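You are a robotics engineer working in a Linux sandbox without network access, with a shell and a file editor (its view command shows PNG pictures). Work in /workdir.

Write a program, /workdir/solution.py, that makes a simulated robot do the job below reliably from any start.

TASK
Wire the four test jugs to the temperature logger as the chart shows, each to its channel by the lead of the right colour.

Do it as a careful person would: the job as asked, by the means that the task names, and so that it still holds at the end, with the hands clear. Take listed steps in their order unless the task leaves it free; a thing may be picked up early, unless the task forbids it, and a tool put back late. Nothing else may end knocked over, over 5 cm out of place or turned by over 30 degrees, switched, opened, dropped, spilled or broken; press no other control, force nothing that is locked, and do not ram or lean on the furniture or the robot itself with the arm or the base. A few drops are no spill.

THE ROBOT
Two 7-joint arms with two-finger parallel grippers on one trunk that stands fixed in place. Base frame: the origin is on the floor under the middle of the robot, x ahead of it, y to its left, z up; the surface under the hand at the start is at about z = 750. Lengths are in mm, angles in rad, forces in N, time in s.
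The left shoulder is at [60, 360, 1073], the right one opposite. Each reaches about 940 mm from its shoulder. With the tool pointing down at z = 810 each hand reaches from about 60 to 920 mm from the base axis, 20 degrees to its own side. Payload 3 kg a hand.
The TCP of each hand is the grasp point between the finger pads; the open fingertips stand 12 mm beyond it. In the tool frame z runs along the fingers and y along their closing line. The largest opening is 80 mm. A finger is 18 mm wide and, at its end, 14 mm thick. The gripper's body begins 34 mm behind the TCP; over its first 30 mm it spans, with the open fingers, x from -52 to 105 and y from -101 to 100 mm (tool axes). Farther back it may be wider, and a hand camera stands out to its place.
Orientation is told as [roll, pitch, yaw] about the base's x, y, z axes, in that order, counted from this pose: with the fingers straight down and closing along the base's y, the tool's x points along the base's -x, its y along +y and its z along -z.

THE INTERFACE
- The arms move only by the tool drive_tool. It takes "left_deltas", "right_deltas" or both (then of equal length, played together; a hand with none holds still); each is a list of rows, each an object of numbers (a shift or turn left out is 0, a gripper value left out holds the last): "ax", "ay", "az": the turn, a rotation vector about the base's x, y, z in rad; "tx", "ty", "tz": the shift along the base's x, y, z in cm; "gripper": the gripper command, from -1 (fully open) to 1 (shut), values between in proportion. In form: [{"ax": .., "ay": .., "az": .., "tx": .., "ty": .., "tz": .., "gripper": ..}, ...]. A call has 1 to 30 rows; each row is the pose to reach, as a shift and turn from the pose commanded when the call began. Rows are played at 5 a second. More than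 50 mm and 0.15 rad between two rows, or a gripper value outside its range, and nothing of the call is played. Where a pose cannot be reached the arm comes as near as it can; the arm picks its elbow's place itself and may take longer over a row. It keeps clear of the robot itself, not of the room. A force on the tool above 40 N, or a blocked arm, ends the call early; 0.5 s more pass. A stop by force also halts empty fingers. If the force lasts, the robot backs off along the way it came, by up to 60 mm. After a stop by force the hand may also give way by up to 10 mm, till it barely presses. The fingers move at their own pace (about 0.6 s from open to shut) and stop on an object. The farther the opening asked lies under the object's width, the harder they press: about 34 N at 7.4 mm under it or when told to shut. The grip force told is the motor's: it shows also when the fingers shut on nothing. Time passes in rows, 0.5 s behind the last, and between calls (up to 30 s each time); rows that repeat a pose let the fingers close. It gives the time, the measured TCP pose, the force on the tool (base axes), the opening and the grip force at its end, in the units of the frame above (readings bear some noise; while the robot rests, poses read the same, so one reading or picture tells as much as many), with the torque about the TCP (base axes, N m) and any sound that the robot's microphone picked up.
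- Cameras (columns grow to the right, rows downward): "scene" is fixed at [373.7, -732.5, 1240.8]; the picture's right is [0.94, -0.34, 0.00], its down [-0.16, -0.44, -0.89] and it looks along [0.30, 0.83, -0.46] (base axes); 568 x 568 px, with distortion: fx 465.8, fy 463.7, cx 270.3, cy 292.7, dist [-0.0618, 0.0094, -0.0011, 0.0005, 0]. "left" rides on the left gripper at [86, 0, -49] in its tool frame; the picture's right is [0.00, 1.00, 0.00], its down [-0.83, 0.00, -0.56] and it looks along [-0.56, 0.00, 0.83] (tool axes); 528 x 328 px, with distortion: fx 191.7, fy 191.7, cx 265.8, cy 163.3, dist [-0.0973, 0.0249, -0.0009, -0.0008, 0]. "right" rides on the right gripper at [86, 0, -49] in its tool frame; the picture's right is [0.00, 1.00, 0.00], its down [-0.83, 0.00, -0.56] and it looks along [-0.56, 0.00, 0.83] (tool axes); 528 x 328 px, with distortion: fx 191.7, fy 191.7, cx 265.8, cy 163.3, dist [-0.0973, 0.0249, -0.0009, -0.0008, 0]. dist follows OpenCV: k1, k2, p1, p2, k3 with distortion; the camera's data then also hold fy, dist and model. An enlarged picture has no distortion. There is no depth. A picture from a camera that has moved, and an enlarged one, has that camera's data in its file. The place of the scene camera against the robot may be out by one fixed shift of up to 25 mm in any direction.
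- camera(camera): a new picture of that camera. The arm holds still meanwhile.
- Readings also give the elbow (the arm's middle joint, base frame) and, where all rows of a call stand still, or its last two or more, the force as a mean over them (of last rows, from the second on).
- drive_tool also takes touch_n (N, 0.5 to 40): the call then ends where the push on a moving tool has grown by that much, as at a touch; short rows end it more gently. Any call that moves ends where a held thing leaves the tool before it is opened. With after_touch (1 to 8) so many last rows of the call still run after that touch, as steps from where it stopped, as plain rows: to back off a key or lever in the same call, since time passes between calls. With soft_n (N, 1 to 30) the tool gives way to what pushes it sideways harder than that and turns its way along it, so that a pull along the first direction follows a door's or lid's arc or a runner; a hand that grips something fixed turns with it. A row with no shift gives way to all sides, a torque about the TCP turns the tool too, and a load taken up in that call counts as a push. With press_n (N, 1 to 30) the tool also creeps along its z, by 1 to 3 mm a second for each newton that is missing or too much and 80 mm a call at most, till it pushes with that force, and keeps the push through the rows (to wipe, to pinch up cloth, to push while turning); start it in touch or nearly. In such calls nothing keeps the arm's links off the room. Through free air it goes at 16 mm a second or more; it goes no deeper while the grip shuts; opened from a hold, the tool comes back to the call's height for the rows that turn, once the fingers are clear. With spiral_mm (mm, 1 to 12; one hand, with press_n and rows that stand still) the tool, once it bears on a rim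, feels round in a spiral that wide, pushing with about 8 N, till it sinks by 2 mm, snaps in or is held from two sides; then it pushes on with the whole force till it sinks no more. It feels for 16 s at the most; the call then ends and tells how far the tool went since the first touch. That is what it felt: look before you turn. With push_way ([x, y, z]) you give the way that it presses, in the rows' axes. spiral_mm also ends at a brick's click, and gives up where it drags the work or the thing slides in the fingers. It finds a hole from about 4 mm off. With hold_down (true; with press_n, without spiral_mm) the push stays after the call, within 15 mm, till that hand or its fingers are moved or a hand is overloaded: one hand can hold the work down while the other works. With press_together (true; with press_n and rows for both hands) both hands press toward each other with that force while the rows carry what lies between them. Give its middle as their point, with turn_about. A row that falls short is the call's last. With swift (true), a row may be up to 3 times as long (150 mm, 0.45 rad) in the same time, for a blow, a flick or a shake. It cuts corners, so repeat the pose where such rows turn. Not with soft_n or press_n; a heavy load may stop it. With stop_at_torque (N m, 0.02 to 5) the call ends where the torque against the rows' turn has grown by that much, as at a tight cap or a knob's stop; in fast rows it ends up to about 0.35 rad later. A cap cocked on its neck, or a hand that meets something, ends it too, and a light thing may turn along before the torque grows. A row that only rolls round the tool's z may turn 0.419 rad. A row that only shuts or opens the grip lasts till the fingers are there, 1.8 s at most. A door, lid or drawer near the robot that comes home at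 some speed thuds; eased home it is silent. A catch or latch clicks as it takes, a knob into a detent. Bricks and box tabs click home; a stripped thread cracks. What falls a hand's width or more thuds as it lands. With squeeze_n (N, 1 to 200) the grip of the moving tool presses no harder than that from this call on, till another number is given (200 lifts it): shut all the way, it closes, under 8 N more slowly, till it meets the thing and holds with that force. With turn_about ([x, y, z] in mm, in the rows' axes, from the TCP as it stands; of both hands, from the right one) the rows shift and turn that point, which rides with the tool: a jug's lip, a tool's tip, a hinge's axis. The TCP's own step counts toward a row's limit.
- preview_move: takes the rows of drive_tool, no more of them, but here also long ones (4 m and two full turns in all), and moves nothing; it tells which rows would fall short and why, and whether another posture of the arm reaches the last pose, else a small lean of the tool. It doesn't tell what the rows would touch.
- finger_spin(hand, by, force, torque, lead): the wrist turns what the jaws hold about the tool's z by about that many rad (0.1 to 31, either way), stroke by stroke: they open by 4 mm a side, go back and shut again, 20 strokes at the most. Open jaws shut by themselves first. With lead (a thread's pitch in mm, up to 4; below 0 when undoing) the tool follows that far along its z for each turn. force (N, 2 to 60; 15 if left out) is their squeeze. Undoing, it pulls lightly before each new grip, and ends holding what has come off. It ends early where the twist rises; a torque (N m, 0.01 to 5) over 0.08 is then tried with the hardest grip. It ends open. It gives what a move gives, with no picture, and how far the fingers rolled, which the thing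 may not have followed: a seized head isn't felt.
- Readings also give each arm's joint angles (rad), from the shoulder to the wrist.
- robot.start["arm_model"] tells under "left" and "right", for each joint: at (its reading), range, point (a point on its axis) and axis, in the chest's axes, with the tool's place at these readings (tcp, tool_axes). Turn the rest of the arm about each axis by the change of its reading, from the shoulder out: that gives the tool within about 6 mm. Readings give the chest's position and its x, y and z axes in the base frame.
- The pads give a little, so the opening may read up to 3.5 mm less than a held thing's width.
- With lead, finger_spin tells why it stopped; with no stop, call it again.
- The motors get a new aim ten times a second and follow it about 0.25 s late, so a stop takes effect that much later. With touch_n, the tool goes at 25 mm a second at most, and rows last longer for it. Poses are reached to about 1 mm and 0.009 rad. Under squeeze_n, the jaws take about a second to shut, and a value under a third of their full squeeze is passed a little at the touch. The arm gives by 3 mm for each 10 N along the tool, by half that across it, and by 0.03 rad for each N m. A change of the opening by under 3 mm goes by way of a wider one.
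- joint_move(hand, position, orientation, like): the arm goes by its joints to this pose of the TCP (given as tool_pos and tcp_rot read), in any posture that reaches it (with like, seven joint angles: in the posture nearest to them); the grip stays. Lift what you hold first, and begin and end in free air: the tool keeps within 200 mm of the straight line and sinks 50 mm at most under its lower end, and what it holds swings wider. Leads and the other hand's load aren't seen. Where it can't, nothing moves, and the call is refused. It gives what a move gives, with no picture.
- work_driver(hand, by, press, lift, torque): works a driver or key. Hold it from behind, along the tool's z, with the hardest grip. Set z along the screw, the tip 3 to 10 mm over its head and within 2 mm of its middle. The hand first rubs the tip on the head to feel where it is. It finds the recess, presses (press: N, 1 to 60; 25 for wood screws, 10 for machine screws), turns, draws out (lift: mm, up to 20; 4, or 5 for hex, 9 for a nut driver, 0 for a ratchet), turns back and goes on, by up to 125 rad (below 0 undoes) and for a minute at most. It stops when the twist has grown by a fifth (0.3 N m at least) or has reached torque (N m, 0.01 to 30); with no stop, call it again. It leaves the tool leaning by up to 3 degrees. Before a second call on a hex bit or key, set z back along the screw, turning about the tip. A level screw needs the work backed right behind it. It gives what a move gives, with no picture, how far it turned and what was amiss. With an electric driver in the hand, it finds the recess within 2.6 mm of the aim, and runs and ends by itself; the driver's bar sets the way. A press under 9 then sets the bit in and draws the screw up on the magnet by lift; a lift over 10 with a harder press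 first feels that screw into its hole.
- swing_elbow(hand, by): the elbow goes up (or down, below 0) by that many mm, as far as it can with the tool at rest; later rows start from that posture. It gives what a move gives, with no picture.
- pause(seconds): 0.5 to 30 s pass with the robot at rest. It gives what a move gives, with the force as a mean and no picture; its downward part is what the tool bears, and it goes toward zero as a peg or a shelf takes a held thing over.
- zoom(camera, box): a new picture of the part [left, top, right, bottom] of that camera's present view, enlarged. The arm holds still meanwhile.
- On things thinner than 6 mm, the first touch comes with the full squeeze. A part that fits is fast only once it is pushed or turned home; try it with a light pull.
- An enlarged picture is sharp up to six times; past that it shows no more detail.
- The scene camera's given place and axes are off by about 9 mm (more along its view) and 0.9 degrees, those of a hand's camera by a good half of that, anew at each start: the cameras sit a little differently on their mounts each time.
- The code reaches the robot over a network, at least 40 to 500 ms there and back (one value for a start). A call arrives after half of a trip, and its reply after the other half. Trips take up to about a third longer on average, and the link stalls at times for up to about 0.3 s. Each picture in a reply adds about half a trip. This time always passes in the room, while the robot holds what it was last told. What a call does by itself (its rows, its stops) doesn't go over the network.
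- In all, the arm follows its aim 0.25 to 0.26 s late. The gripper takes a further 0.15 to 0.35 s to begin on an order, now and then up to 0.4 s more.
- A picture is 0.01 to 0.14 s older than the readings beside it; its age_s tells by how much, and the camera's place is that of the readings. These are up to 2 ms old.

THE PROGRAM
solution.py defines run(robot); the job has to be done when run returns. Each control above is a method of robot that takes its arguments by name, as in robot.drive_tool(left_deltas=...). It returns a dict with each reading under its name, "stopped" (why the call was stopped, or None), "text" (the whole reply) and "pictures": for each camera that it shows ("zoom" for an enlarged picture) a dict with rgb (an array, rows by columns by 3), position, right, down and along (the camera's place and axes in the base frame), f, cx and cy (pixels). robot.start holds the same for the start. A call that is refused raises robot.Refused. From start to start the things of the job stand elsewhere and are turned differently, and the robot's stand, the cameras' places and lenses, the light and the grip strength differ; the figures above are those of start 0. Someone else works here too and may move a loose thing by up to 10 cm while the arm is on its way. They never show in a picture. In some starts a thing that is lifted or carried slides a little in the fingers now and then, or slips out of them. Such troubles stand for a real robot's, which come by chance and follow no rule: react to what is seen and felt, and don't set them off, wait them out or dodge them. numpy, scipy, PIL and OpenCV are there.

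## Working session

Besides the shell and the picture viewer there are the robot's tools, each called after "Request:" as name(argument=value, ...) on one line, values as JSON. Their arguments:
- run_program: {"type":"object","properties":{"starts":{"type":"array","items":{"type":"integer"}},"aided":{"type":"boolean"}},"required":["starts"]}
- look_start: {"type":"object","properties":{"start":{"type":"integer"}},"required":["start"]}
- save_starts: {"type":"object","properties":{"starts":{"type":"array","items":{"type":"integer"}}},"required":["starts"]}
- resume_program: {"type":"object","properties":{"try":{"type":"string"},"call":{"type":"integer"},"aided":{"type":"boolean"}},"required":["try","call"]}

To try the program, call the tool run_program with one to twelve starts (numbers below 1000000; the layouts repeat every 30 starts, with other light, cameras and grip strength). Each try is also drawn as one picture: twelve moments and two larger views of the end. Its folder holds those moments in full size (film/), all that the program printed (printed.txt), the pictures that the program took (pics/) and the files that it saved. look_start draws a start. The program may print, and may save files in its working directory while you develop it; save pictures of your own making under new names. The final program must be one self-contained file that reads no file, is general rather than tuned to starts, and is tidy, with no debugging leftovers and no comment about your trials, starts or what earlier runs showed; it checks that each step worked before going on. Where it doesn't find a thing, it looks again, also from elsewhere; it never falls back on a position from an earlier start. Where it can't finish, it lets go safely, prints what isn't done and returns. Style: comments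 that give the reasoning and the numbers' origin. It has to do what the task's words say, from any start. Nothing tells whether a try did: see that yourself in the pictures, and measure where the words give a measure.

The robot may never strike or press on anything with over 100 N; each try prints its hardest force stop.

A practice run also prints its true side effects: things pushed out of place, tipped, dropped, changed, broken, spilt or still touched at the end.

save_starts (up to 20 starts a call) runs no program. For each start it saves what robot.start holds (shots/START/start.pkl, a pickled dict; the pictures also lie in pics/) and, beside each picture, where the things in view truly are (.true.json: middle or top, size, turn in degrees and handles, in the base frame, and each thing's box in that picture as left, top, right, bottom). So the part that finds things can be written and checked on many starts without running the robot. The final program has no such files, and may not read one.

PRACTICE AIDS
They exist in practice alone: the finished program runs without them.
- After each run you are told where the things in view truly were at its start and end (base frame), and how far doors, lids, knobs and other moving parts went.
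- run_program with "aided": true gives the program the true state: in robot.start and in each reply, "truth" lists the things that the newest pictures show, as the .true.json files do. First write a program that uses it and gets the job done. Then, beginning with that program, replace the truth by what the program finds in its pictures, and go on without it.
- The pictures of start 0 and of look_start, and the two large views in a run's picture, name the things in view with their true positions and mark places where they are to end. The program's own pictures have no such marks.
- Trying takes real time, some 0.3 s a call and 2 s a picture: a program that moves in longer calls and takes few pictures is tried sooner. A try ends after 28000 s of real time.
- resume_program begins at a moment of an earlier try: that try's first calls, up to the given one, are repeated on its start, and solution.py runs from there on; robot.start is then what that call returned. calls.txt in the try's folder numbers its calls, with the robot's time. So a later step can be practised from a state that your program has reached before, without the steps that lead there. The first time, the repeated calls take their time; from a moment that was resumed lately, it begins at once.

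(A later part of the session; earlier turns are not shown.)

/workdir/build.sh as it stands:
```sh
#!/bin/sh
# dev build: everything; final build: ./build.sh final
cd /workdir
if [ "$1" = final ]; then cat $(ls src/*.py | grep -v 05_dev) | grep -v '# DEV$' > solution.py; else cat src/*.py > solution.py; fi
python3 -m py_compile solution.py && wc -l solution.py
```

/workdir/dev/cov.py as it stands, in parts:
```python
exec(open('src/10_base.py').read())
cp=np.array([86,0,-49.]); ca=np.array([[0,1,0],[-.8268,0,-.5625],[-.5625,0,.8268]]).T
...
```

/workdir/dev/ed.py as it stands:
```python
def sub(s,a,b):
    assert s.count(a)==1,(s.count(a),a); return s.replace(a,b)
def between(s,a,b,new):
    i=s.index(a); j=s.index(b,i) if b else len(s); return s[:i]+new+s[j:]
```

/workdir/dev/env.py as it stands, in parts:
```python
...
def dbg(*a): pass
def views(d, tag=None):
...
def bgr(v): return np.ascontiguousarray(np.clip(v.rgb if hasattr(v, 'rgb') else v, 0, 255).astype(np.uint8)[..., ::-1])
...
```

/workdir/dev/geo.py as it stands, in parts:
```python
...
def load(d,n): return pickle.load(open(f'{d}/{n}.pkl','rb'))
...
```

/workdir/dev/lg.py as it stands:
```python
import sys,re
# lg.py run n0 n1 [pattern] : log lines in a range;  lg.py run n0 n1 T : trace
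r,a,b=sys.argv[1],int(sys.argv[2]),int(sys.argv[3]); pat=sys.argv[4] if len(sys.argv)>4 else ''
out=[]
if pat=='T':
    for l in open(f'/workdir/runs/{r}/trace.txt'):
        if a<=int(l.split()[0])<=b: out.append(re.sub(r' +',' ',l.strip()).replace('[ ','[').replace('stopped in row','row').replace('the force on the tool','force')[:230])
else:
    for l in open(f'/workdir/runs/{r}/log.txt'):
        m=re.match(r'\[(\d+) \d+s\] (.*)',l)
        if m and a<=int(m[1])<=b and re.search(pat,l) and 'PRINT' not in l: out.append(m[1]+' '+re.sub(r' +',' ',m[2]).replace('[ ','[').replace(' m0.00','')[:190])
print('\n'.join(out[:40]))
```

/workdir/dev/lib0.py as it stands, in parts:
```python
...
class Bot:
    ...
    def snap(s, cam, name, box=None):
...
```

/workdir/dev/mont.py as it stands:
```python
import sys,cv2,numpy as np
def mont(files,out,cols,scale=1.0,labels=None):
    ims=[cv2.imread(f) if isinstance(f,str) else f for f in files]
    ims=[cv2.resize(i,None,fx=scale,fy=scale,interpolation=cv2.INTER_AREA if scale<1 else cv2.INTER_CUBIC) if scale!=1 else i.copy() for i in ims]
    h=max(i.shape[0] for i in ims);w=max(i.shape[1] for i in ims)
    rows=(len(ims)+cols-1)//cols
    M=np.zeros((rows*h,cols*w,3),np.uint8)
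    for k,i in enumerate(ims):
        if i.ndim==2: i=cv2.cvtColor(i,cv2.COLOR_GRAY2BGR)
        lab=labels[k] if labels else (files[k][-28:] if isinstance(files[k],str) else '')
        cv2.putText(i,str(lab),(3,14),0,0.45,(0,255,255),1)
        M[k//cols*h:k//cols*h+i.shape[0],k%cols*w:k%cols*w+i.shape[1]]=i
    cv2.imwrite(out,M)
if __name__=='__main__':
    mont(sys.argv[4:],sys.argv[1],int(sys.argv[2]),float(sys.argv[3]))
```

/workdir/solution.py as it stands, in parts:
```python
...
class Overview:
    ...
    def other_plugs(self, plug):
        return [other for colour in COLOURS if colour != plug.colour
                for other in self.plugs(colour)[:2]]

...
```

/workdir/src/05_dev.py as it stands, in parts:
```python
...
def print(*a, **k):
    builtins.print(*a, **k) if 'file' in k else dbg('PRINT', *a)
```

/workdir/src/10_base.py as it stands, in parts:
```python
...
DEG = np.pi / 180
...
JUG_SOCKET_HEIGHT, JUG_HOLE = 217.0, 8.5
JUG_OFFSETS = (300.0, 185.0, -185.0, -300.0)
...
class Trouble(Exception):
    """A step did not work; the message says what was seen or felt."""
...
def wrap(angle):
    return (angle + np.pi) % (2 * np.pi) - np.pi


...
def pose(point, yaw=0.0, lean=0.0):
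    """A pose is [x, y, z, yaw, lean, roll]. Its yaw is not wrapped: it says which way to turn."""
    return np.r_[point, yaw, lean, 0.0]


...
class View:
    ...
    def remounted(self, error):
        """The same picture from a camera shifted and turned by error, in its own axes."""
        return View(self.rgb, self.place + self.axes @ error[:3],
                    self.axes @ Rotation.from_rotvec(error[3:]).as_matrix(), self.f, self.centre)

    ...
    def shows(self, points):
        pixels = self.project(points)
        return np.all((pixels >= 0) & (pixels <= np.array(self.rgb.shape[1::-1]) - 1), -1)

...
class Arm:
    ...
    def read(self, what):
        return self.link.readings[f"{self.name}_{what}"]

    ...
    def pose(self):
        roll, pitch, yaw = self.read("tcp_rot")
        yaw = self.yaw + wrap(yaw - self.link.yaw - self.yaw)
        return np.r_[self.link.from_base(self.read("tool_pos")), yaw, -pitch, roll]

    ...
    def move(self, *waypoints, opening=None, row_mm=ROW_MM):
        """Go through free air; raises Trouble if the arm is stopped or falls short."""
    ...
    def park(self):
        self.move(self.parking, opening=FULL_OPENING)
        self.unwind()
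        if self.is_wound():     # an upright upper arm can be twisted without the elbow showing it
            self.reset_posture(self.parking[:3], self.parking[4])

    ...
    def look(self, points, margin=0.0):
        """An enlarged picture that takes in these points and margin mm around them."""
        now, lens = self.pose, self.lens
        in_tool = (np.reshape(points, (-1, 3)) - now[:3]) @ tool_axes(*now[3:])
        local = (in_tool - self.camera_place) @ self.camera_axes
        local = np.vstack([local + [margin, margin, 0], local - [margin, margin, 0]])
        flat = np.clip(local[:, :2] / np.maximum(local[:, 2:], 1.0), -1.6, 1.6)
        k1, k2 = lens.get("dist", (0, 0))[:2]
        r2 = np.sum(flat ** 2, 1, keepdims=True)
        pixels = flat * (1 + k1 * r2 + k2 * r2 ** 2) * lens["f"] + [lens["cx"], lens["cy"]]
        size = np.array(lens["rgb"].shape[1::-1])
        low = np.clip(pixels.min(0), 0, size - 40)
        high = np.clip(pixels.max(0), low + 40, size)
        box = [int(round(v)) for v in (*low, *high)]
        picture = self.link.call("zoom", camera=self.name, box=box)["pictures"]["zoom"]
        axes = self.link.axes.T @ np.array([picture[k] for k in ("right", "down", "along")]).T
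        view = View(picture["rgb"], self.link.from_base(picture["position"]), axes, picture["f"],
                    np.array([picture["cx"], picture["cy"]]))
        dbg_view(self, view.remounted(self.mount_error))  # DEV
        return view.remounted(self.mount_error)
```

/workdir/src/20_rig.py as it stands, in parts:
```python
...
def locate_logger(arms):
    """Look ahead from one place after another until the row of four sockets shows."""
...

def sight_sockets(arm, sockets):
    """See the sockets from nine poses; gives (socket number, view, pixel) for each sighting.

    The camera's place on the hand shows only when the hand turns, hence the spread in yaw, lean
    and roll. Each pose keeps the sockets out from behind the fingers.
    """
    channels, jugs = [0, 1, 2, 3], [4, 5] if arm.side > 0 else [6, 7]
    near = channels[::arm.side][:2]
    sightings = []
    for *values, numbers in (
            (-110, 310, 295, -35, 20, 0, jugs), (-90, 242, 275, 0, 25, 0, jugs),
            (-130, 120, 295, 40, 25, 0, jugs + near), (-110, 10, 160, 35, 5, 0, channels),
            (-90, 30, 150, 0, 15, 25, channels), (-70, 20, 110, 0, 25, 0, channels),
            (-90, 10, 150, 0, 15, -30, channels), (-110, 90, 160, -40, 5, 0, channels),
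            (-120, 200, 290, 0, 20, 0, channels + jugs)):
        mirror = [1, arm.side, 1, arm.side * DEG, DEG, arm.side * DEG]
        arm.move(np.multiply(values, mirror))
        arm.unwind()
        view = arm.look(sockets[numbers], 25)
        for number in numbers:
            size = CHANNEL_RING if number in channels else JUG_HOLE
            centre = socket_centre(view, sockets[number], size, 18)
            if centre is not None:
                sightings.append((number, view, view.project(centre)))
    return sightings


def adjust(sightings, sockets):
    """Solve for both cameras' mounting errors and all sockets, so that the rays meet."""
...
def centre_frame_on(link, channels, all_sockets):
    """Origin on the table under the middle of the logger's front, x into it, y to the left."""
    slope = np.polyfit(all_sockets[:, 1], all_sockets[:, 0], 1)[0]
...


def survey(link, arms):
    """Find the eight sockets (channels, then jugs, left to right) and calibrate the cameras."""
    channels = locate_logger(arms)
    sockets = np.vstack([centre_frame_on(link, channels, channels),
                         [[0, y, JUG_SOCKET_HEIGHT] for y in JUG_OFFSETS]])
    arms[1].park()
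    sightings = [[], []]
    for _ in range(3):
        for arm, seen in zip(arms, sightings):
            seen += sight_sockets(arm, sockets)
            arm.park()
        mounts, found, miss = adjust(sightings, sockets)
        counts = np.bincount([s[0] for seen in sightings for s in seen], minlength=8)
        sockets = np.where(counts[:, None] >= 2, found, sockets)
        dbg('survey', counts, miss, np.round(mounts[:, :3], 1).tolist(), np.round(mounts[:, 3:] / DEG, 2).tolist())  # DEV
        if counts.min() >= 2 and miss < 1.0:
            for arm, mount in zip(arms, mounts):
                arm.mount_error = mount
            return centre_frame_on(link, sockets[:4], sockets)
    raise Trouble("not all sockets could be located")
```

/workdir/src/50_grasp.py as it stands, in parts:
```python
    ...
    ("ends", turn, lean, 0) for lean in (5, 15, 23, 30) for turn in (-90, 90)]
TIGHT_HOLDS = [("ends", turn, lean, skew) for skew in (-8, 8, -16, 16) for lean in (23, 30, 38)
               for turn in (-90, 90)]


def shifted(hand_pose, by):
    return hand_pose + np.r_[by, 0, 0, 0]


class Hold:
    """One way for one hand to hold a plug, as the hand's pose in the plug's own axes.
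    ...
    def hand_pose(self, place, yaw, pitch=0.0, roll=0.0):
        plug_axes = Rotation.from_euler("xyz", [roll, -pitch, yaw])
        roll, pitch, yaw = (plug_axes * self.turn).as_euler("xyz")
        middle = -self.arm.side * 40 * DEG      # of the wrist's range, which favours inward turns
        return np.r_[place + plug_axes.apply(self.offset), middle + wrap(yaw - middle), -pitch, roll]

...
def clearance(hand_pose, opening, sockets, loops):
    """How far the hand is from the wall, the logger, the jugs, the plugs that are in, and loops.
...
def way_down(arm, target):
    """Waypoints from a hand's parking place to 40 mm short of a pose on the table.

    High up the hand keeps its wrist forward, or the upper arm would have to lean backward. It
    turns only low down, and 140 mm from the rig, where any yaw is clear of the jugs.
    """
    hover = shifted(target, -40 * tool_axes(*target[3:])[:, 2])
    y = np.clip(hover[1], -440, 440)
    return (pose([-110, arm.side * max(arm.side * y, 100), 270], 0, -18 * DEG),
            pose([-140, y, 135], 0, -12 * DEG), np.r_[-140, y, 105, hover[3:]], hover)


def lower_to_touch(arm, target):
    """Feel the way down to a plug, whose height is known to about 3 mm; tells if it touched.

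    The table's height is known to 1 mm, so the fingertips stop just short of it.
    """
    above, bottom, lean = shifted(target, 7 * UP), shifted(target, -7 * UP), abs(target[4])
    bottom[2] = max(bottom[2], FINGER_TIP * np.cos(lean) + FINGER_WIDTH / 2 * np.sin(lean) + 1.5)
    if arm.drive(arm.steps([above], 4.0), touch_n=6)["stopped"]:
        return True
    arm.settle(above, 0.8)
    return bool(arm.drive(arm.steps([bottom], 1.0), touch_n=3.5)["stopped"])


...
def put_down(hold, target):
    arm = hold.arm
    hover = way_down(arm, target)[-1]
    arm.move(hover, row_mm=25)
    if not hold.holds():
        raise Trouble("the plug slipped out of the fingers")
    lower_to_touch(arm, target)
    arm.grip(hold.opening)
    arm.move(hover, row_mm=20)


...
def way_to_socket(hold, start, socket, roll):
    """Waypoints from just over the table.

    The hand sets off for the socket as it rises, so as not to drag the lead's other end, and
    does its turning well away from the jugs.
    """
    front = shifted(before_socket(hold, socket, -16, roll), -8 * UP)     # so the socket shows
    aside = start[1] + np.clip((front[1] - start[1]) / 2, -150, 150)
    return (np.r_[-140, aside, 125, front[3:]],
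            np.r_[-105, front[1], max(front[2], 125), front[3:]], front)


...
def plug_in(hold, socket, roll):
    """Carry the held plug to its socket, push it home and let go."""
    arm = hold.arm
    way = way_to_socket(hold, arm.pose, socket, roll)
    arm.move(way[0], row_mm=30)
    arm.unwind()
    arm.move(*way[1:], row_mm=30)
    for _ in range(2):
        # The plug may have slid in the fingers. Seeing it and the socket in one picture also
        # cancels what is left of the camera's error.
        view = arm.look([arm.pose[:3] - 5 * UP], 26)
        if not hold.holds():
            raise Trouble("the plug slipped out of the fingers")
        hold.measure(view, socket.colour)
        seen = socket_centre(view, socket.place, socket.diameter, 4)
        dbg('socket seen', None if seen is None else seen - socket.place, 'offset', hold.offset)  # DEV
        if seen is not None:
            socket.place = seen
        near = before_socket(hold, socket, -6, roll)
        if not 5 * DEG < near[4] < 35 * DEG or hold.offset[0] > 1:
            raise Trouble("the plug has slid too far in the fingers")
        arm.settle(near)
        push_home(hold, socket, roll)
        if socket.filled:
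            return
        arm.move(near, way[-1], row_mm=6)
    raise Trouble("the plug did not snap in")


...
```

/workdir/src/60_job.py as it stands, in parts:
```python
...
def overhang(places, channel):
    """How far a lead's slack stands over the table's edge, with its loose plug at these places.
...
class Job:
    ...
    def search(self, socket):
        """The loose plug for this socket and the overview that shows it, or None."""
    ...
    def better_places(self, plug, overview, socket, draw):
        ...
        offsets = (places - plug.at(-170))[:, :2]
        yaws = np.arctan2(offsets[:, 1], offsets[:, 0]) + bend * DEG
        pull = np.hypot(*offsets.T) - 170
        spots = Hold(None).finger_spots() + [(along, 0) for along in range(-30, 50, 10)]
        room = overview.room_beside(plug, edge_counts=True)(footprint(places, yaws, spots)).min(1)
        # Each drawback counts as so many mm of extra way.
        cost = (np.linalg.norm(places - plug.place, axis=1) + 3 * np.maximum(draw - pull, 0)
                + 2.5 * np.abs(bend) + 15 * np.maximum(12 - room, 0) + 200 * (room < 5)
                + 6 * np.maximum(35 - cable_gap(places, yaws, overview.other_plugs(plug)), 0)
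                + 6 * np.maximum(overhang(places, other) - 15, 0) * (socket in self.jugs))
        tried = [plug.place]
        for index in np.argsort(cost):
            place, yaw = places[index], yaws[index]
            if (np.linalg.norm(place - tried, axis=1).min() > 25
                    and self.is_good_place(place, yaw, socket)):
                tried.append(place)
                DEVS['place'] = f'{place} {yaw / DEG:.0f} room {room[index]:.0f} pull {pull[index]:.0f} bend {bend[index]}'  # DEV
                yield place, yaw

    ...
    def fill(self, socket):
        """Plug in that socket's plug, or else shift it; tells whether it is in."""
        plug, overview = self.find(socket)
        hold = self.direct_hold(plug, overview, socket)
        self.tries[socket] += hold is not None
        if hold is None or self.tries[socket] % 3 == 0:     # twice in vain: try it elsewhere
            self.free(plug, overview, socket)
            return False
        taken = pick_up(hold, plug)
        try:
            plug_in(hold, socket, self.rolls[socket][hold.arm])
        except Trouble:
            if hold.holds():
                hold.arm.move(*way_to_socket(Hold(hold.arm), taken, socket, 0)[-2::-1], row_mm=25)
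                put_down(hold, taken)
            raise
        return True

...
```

View /workdir/v/a.png

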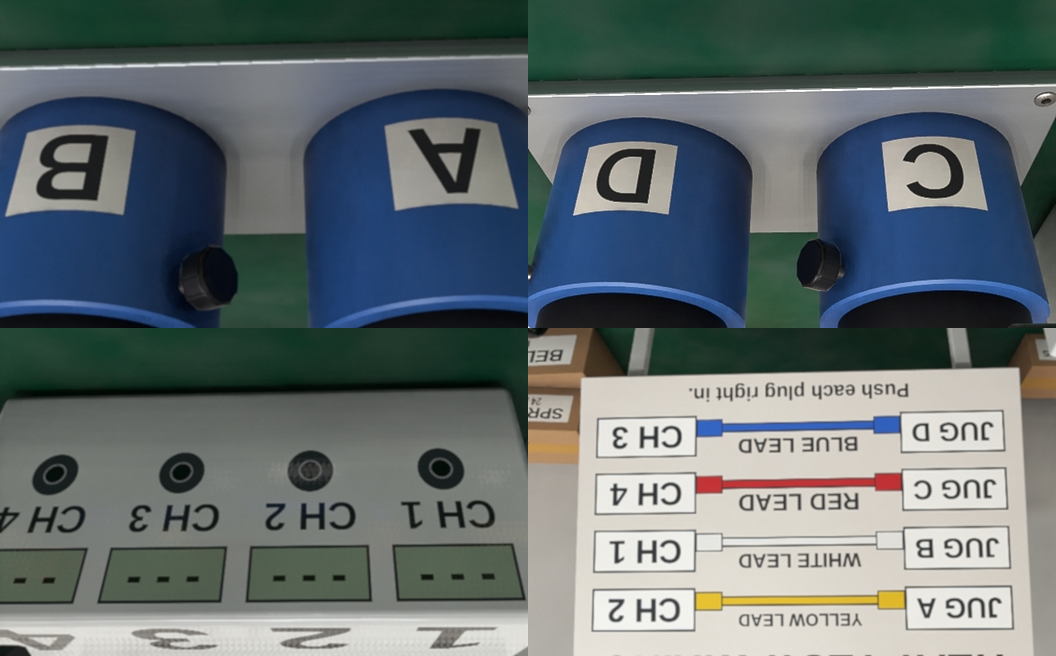

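View /workdir/v/b.png

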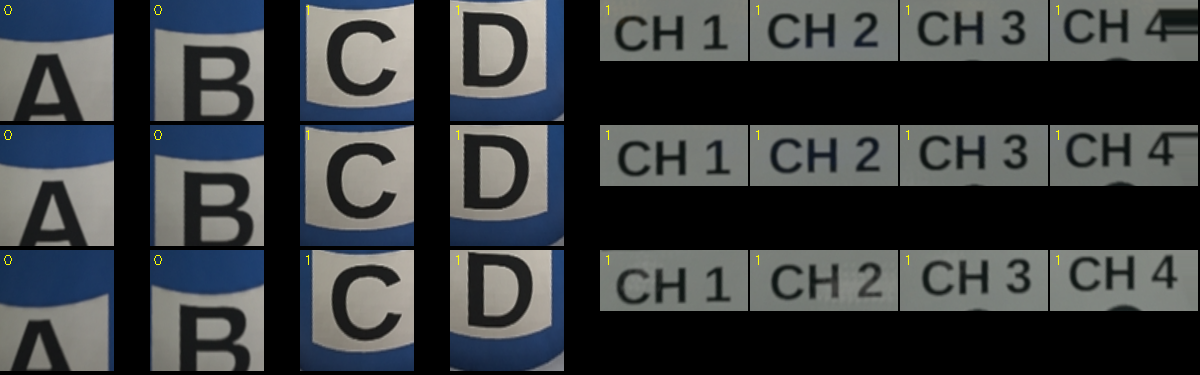

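```bash
cd /workdir && python3 - <<'E'
import sys; sys.path.insert(0,'dev')
from ed import *
s=open('src/20_rig.py').read()
s=sub(s,'def sight_sockets(arm, sockets):','def sight_sockets(arm, sockets, shift):')
s=sub(s,'arm.move(np.multiply(values, mirror))','arm.move((values + pose(shift)) * mirror)')
s=between(s,'def survey(link, arms):',None,'''def is_fixed(number, sightings):
    """Whether a socket's rays cross at a fair angle, with one to spare as a check."""
    rays = np.array([view.rays(pixel) for seen in sightings for n, view, pixel in seen
                     if n == number])
    return len(rays) >= 3 and (rays @ rays.T).min() < np.cos(15 * DEG)


def survey(link, arms):
    """Find the eight sockets (channels, then jugs, left to right) and calibrate the cameras.

    A camera that sits far off on its mount misses some sockets at first; the next round looks
    from slightly different places, with what has been learnt so far.
    """
    channels = locate_logger(arms)
    sockets = centre_frame_on(link, channels, channels)
    jugs = np.array([[0, y, JUG_SOCKET_HEIGHT] for y in JUG_OFFSETS])
    arms[1].park()
    sightings = [[], []]
    for shift in ([0, 0, 0], [-10, -15, 15], [-20, 10, 30], [0, -30, 5]):
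        sockets = np.vstack([sockets[:4], jugs])
        for arm, seen in zip(arms, sightings):
            seen += sight_sockets(arm, sockets, shift)
            arm.park()
        mounts, found, miss = adjust(sightings, sockets)
        for arm, seen, mount in zip(arms, sightings, mounts):
            arm.mount_error += mount
            seen[:] = [(number, view.remounted(mount), pixel) for number, view, pixel in seen]
        fixed = np.array([is_fixed(number, sightings) for number in range(8)])
        sockets = centre_frame_on(link, found[:4], found if fixed.all() else found[:4])
        dbg('survey', np.bincount([s[0] for seen in sightings for s in seen], minlength=8), fixed.all(), round(miss, 2), np.abs(sockets[:, 0]).max().round(2), [(a.mount_error / [1, 1, 1, DEG, DEG, DEG]).round(1).tolist() for a in arms])  # DEV
        if fixed.all() and miss < 1.0 and np.abs(sockets[:, 0]).max() < 4:
            return sockets
    raise Trouble("not all sockets could be located")

''')
open('src/20_rig.py','w').write(s)
s=open('src/10_base.py').read()
s=sub(s,'local = (in_tool - self.camera_place) @ self.camera_axes\n','local = (in_tool - self.camera_place) @ self.camera_axes - self.mount_error[:3]\n')
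open('src/10_base.py','w').write(s)
E
./build.sh; python3 - <<'E'
import sys,re; sys.path.insert(0,'/workdir/dev')
from env import *
from builtins import print
M=[];X=[]
for r in sorted(glob.glob('/workdir/runs/01[3-9]_*')):
    l=[l for l in open(r+'/log.txt') if 'survey' in l]
    if not l: continue
    M+=eval(re.search(r'(\[\[.*?\]\])',l[-1])[1])
    with open(r+'/views.pkl','rb') as f:
        while True:
            d=pickle.load(f)
            if d['tag']=='read_wiring': X.append(np.abs(d['loc']['sockets'][:,0]).max()); break
M=np.array(M); print(M.std(0),np.abs(M).max(0),np.sort(X)[-6:])
E
python3 dev/lg.py 019_start33 255 470 'find|place|tug|TROU|neigh' | sed 's/true.*//' | cut -c1-110
```

```text
1478 solution.py
[2.99 2.94 6.79] [ 7.2  8.1 16.8] [ 1.02  1.03  1.05  1.08  1.16 19.84]
260 find jug B left None [<white [-112. 384. 7.5] 94 1.0 m0.93>] 
260 place [-121. 408. 7.5] 96 room 30 pull 25 bend 0 pin [94. 8. 0.]
279 find jug B left None [<white [-120.3 408.6 7.5] 94 1.6 m0.91>] 
280 find jug A left None [<yellow [-72.6 69.2 7.9] 119 -1.7 m0.56>] 
280 tug
307 find jug A left None [<yellow [-142.1 347.8 8.2] 32 -2.3 m0.71>] 
307 place [-145. 376. 7.5] 40 room 27 pull 14 bend 0 sides [32. 8. -0.]
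322 find jug A left None [<yellow [-143.6 375.5 8.3] 46 -1.4 m0.75>] 
323 find jug B left None [<white [-103.9 82.4 7.8] 98 -0.9 m0.66>] 
323 place [-201. 376. 7.5] 104 room 12 pull 307 bend 0 ends [8. 5. 0.]
339 find jug B left None [<white [-182. 356.1 7.7] 38 -1.2 m0.89>] 
339 neighbour <yellow [-140.8 373.1 8.3] 47 -1.2 m0.68>
339 place [-105. 376. 7.5] 40 room 12 pull 28 bend 0 ends [-43. 5. -0.]
355 find jug B left None [<white [-189.1 333.9 7.7] -43 -1.1 m0.87>] 
355 place [-137. 440. 7.5] -3 room 16 pull 7 bend 0 sides [-43. 8. -0.]
371 find jug B left None [<white [-130.4 430.3 7.4] -72 -5.5 m0.81>] 
371 place [-153. 328. 7.5] -53 room 17 pull 95 bend 30 sides [-72. 2. 0.]
390 find jug B left None [<white [-148.1 327.7 7.8] -22 -2.0 m0.90>] 
390 neighbour <yellow [-82.9 492.9 7.8] 87 0.9 m0.70>
390 place [-137. 440. 7.5] 111 room 17 pull -45 bend 0 sides [87. 8. -0.]
409 find jug B left None [<white [-149.2 324.3 7.8] -15 -1.3 m0.89>] 
409 place [-73. 392. 7.5] 6 room 12 pull 72 bend 0 sides [-15. 8. -0.]
433 find jug B left None [<white [-72.7 391.6 7.5] 6 1.0 m0.89>] 
433 place [-105. 248. 7.5] -43 room 15 pull 16 bend 0 ends [96. 5. 0.]
441 TROUBLE jug B stopped in row 4 (left hand): the force on the tool passed its limit at 53 N (the readings a
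450 find jug B left None [<white [-150. 354.1 7.8] -0 -0.4 m0.87>] 
450 neighbour <yellow [-134. 451.5 8. ] 99 1.1 m0.73>
450 place [-97. 448. 7.5] 102 room 14 pull -5 bend 15 pin [99. 8. 0.]
469 find jug B left None [<white [-148.8 350.7 7.8] -5 -1.0 m0.91>] 
470 find jug A left None [<yellow [-96.6 449.7 8. ] 101 0.9 m0.74>] 
```

```bash
cd /workdir && grep -c is_fixed solution.py && python3 - <<'E'
import sys; sys.path.insert(0,'dev')
from env import *
from builtins import print
V=[v for v in views('019_start33','overview') if v.d['hand']=='left' and v.n in (260,280,307,323,339,371,409,470)]
mont([bgr(v) for v in V],'v/a.png',3,0.8,[str(v.n) for v in V])
E
python3 dev/lg.py 019_start36 0 640 'TROU|tug' | cut -c1-150; python3 dev/lg.py 019_start36 120 136 '.' | cut -c1-150;  python3 dev/lg.py 019_start36 128 136 T | cut -c1-220
```

```text
2
134 TROUBLE channel 3 stopped in row 3 (left hand): the force on the tool passed its limit at 42 N (the readings are from after the stop); the command
439 tug
123 find channel 3 left None [<blue [-80.6 416.1 7.7] 94 0.3 m0.81>] true [< [-81.3 416.5 6.5] 95 0.0>]
126 close <blue [-80.5 415.8 8.3] 94 -0.3 m0.75> true < [-81.3 416.5 6.5] 95 0.0>
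130 touch at [0.01 0.27 -0.12] False
131 width 13.6
134 TROUBLE channel 3 stopped in row 3 (left hand): the force on the tool passed its limit at 42 N (the readings are from after the stop); the command
128 224.6 l [-79.4 409.4 22.6] [94. -15. 0.] F [0.3, 0.1, -0.3] w 25.9 [0.2 0.5 -0.3 2.3 -0.3 0.3 1.8] el 297
129 225.6 l [-80.6 408.7 22.4] [94. -15. 0.] F [-0.2, 0.1, -0.5] w 25.9 [0.2 0.5 -0.3 2.3 -0.3 0.3 1.8] el 294
130 227.8 l [-80. 409.1 15.2] [94. -15. -0.] F [-0.2, 0.5, -0.5] w 25.9 [0.2 0.5 -0.3 2.3 -0.3 0.3 1.8] el 297 {'touch_n': 3.5}
131 229.4 l [-80. 409.2 15.1] [94. -15. -0.] F [-0.3, 0.0, 0.0] w 13.6 [0.2 0.5 -0.3 2.3 -0.3 0.3 1.8] el 297
132 230.5 l [-79.9 398.8 53.8] [94. -15. 0.] F [0.6, -0.1, -0.9] w 13.6 [0.2 0.4 -0.3 2.3 -0.3 0.4 1.8] el 297
133 232.0 l [-93.5 367.6 69.2] [75. -15. 0.] F [-0.1, 0.8, -0.2] w 13.6 [0.2 0.3 -0.3 2.4 -0.4 0.3 1.6] el 294 ['row 4 (left hand): force passed its limit at 40 N (the readings are from after the stop); the commanded pos
134 233.3 l [-96.9 358.2 68.2] [75. -10. 1.] F [-0.7, 0.2, -0.4] w 13.6 [0.2 0.3 -0.2 2.4 -0.3 0.4 1.5] el 303 ['row 3 (left hand): force passed its limit at 42 N (the readings are from after the stop); the commanded pos
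135 234.8 l [-149.8 357. 68.1] [75. -10. 1.] F [-0.1, 0.3, -0.8] w 13.6 [0.2 0.2 -0.3 2.6 -0.4 0.3 1.6] el 305
136 235.8 l [-150.5 357.2 59.6] [75. -10. 1.] F [0.8, 0.1, -1.7] w 13.6 [0.2 0.3 -0.3 2.6 -0.4 0.3 1.6] el 304
```

View /workdir/v/a.png

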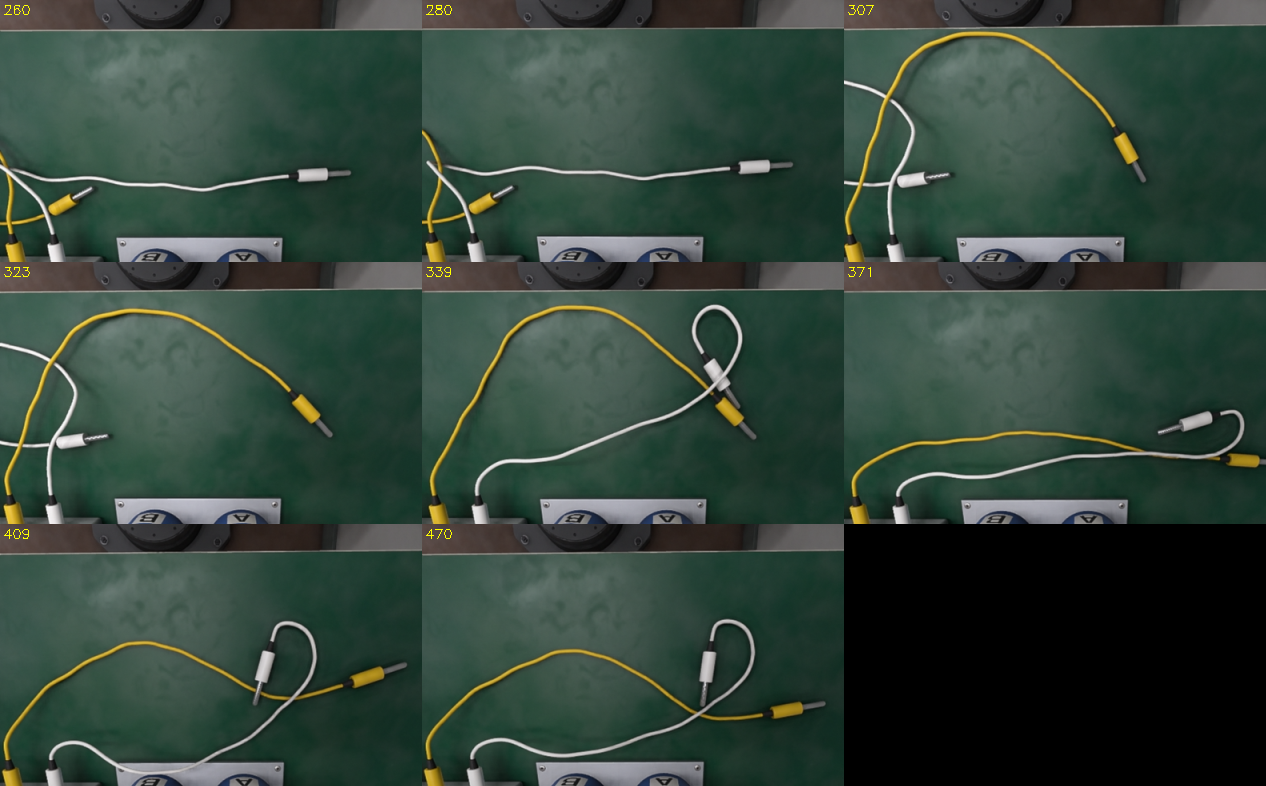

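```bash
cd /workdir && grep -h '] place' runs/01[3-9]*/log.txt | grep ends | sed 's/.*ends \[//; s/\]//' | awk '{print int(($2+2)/4)*4}' | sort -n | uniq -c | tr '\n' ';'; echo; python3 dev/lg.py 019_start36 280 500 'find|place|tug|TROU|neigh' | sed 's/true.*//' | cut -c1-100; python3 dev/lg.py 019_start33 439 441 T | cut -c1-120; python3 - <<'E'
import sys; sys.path.insert(0,'dev')
from env import *
from builtins import print
V=[v for v in views('019_start36','overview') if v.d['hand']=='right' and 280<v.n<520]
V=[v for i,v in enumerate(V) if i==0 or v.n-V[i-1].n>3]
mont([bgr(v) for v in V],'v/a.png',3,0.75,[str(v.n) for v in V])
for a,b in (([-79.9,398.8,53.8,94,15,0],[-140,249,125,0,15,0]),([-74,388,62,96,5,0],[-105,245,62,47,5,0])):
    print([round(clearance(p*[1,1,1,DEG,DEG,DEG],26,(),())) for p in np.linspace(a,b,12)])
E
```

```text
    156 4;     21 16;      7 24;      2 32;
288 find channel 4 left None [<red [-153.2 183.6 7.7] 73 0.5 m0.77>] 
314 find jug C right None [<red [-202. -356.1 8. ] -54 -4.0 m0.84>] 
315 find jug D right None [<blue [-97.1 -96.5 7.6] -95 -1.9 m0.73>] 
315 place [-105. -408. 7.5] -93 room 41 pull 311 bend 0 ends [-5. 5. 0.]
333 find jug D right None [<blue [-98.2 -408.9 7.7] -93 -0.7 m0.73>] 
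334 find jug C right None [<red [-219.3 -498.6 7.6] -148 0.2 m0.87>] 
334 place [-217. -416. 7.5] -207 room 12 pull -28 bend -30 ends [-58. 15. 0.]
354 find jug C right None [<red [-218.7 -419.2 7.9] 165 -3.1 m0.86>] 
354 place [-217. -392. 7.5] 141 room 16 pull 7 bend -15 ends [75. 5. -3.]
369 find jug C right None [<red [-217.3 -395. 8.1] 153 -3.9 m0.84>] 
369 place [-201. -368. 7.5] 128 room 17 pull 0 bend -15 sides [153. 4. 0.]
388 find jug C right None [<red [-201.8 -368.7 8.1] 137 -1.6 m0.79>] 
389 find jug D right None [<blue [-96.4 -403.4 7.7] -95 -0.3 m0.81>] 
389 place [-97. -448. 7.5] -94 room 4 pull 45 bend 0 ends [-5. 5. 0.]
407 find jug D right None [<blue [-96.5 -438.8 7.5] -97 -0.8 m0.78>] 
407 neighbour <red [-147.2 -544.9 7.5] -120 -4.1 m0.73>
407 place [-129. -440. 7.5] -107 room 16 pull 8 bend 0 ends [-7. 5. 0.]
422 find jug D right None [<blue [-128.5 -440. 7.6] -107 -0.2 m0.81>] 
422 neighbour <red [-171.5 -543.5 7.5] -117 -2.3 m0.78>
422 place [-161. -432. 7.5] -103 room 17 pull 5 bend 15 ends [-17. 5. 0.]
438 find jug D right None [<blue [-159.8 -433.2 7.6] -103 -0.5 m0.82>] 
439 find jug C right None [<red [-172.1 -543.4 7.7] -118 0.0 m0.74>] 
439 tug
466 find jug C right None [<red [-137.3 -373.5 7.9] -25 -3.7 m0.80>] 
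466 place [-105. -376. 7.5] -22 room 22 pull 30 bend 0 pin [-25. 4. -0.]
483 find jug C right None [<red [-103.9 -372.8 7.9] -16 -1.1 m0.85>] 
439 833.1 l [-73.1 389.7 24.1] [96. -5. 0.] F [1.1, -0.4, 5.4] w 32.8 [0.2 0.5 -0.1 2.3 -0.1 0.4 1.8] el 377 {'press_n':
440 834.2 l [-73.5 385.7 62.1] [96. -5. 0.] F [0.3, 1.1, 0.6] w 32.8 [0.2 0.4 -0.2 2.3 -0.1 0.4 1.8] el 377
441 835.7 l [-83.5 352.9 62.3] [87. -2. 0.] F [0.9, 3.2, 0.2] w 32.8 [0.2 0.4 -0.1 2.4 -0. 0.4 1.7] el 376 ['row 4 (left
[12, -6, -9, -4, -4, 13, 39, 49, 59, 76, 88, 92]
[21, 5, -14, -25, -23, -23, -21, -5, 14, 12, 6, 6]
```

View /workdir/v/a.png

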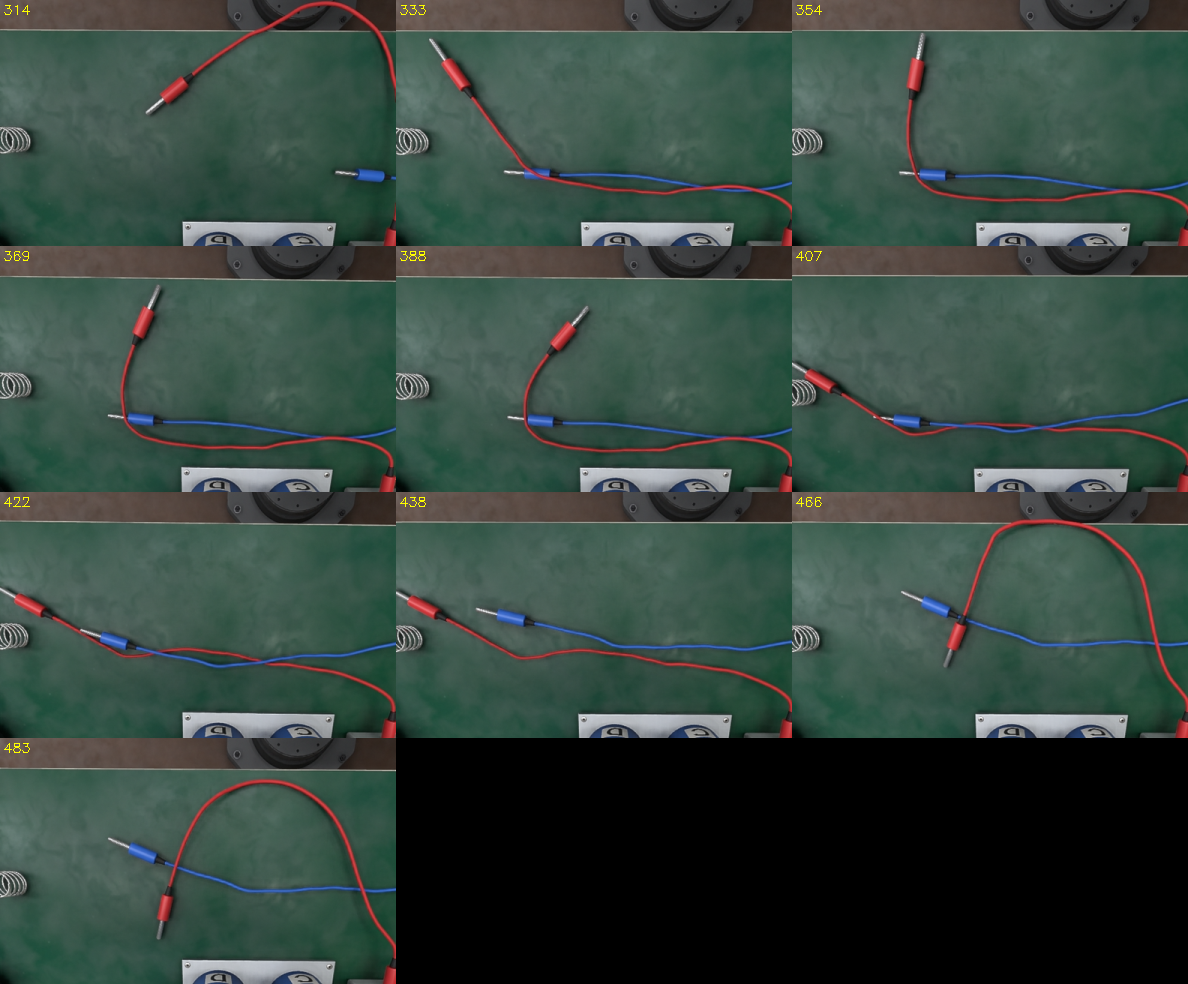

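```bash
cd /workdir && python3 - <<'E'
import sys; sys.path.insert(0,'dev')
from ed import *
s=open('src/50_grasp.py').read()
s=sub(s,'''for lean in (23, 30, 38)
''','''for lean in (23, 30)
''')
s=sub(s,'''def lower_to_touch(''','''def way_across(start, goal):
    """Waypoints to goal: straight, or by the open table if the hand would graze the rig."""
    if min(clearance(between, 0, (), ()) for between in np.linspace(start, goal, 40)) > 3:
        return [goal]
    return [np.r_[min(end[0], TURNING_LINE), end[1:]] for end in (start, goal)] + [goal]


def lower_to_touch(''')
s=sub(s,'''    turns only low down, and 140 mm from the rig, where any yaw is clear of the jugs.
''','''    turns only low down.
''')
s=sub(s,'''            pose([-140, y, 135], 0, -12 * DEG), np.r_[-140, y, 105, hover[3:]], hover)''',
'''            pose([TURNING_LINE, y, 135], 0, -12 * DEG),
            np.r_[TURNING_LINE, y, 105, hover[3:]], hover)''')
s=sub(s,'''

def shifted(''','''TURNING_LINE = -140.0       # this far before the rig, the hand clears the jugs at any yaw


def shifted(''')
s=sub(s,'''    arm.move(hover, row_mm=25)
''','''    arm.move(*way_across(arm.pose, hover), row_mm=25)
''')
s=sub(s,'''    arm.move(way[0], row_mm=30)''','''    arm.move(*way_across(arm.pose, way[0]), row_mm=30)''')
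s=sub(s,'np.r_[-140, aside, 125, front[3:]]','np.r_[TURNING_LINE, aside, 125, front[3:]]')
s=sub(s,'''        return np.r_[place + plug_axes.apply(self.offset), middle + wrap(yaw - middle), -pitch, roll]''',
'''        yaw = middle + wrap(yaw - middle)
        return np.r_[place + plug_axes.apply(self.offset), yaw, -pitch, roll]''')
open('src/50_grasp.py','w').write(s)
s=open('src/60_job.py').read()
s=sub(s,'''overview.other_plugs(plug)), 0)
                + 6 * np.maximum(overhang(places, other) - 15, 0) * (socket in self.jugs))
''','''overview.other_plugs(plug)), 0))
        if socket in self.jugs:
            cost += 6 * np.maximum(overhang(places, other) - 15, 0)
        else:       # from further out it would drag the other end to where the channels' leads go
            cost += 5 * np.maximum(np.abs(places[:, 1]) - 385, 0)
''')
s=sub(s,'''                hold.arm.move(*way_to_socket(Hold(hold.arm), taken, socket, 0)[-2::-1], row_mm=25)
''','''                now = hold.arm.pose
                hold.arm.move(np.r_[TURNING_LINE, now[1], max(now[2], 125), now[3:]], row_mm=25)
''')
open('src/60_job.py','w').write(s)
s=open('src/10_base.py').read()
s='''"""Wire the four test jugs to the temperature logger as the chart shows.

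1. Survey: both hand cameras see the eight sockets from many poses. That places the sockets to
   under a millimetre and calibrates the cameras' mounts.
2. Read the chart, the jugs' letters and the channels' numbers.
3. For each socket, find its plug on the table, move it to a free place if the hand cannot take
   it where it lies, measure it in the fingers, and push it in until it is heard to snap.
4. Look at all eight plugs once more, redo what is not home, and leave both hands clear.

Lengths are in mm and forces in N. Places are in the rig's frame: the origin is on the table under
the middle of the logger's front, x points into the logger, y to the left and z up.
"""
'''+s
open('src/10_base.py','w').write(s)
E
./build.sh; sed -n '/holding plugs/,/^def shifted/p' solution.py
```

```text
1504 solution.py
# ---------------------------------------------------------------------------- holding plugs

# Holds as (part, turn, lean, skew) of the hand against the plug, in degrees. Leaning the hand back
# and skewing it get the fingers closer to the rig, but take the wrist near its limits.
SIDE_HOLD = ("sides", 0, 15, 0)
EASY_HOLDS = [("sides", 0, 8, 0), ("pin", 0, 8, 0)] + [
    ("ends", turn, lean, 0) for lean in (5, 15, 23, 30) for turn in (-90, 90)]
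TIGHT_HOLDS = [("ends", turn, lean, skew) for skew in (-8, 8, -16, 16) for lean in (23, 30)
               for turn in (-90, 90)]
TURNING_LINE = -140.0       # this far before the rig, the hand clears the jugs at any yaw


def shifted(hand_pose, by):
```

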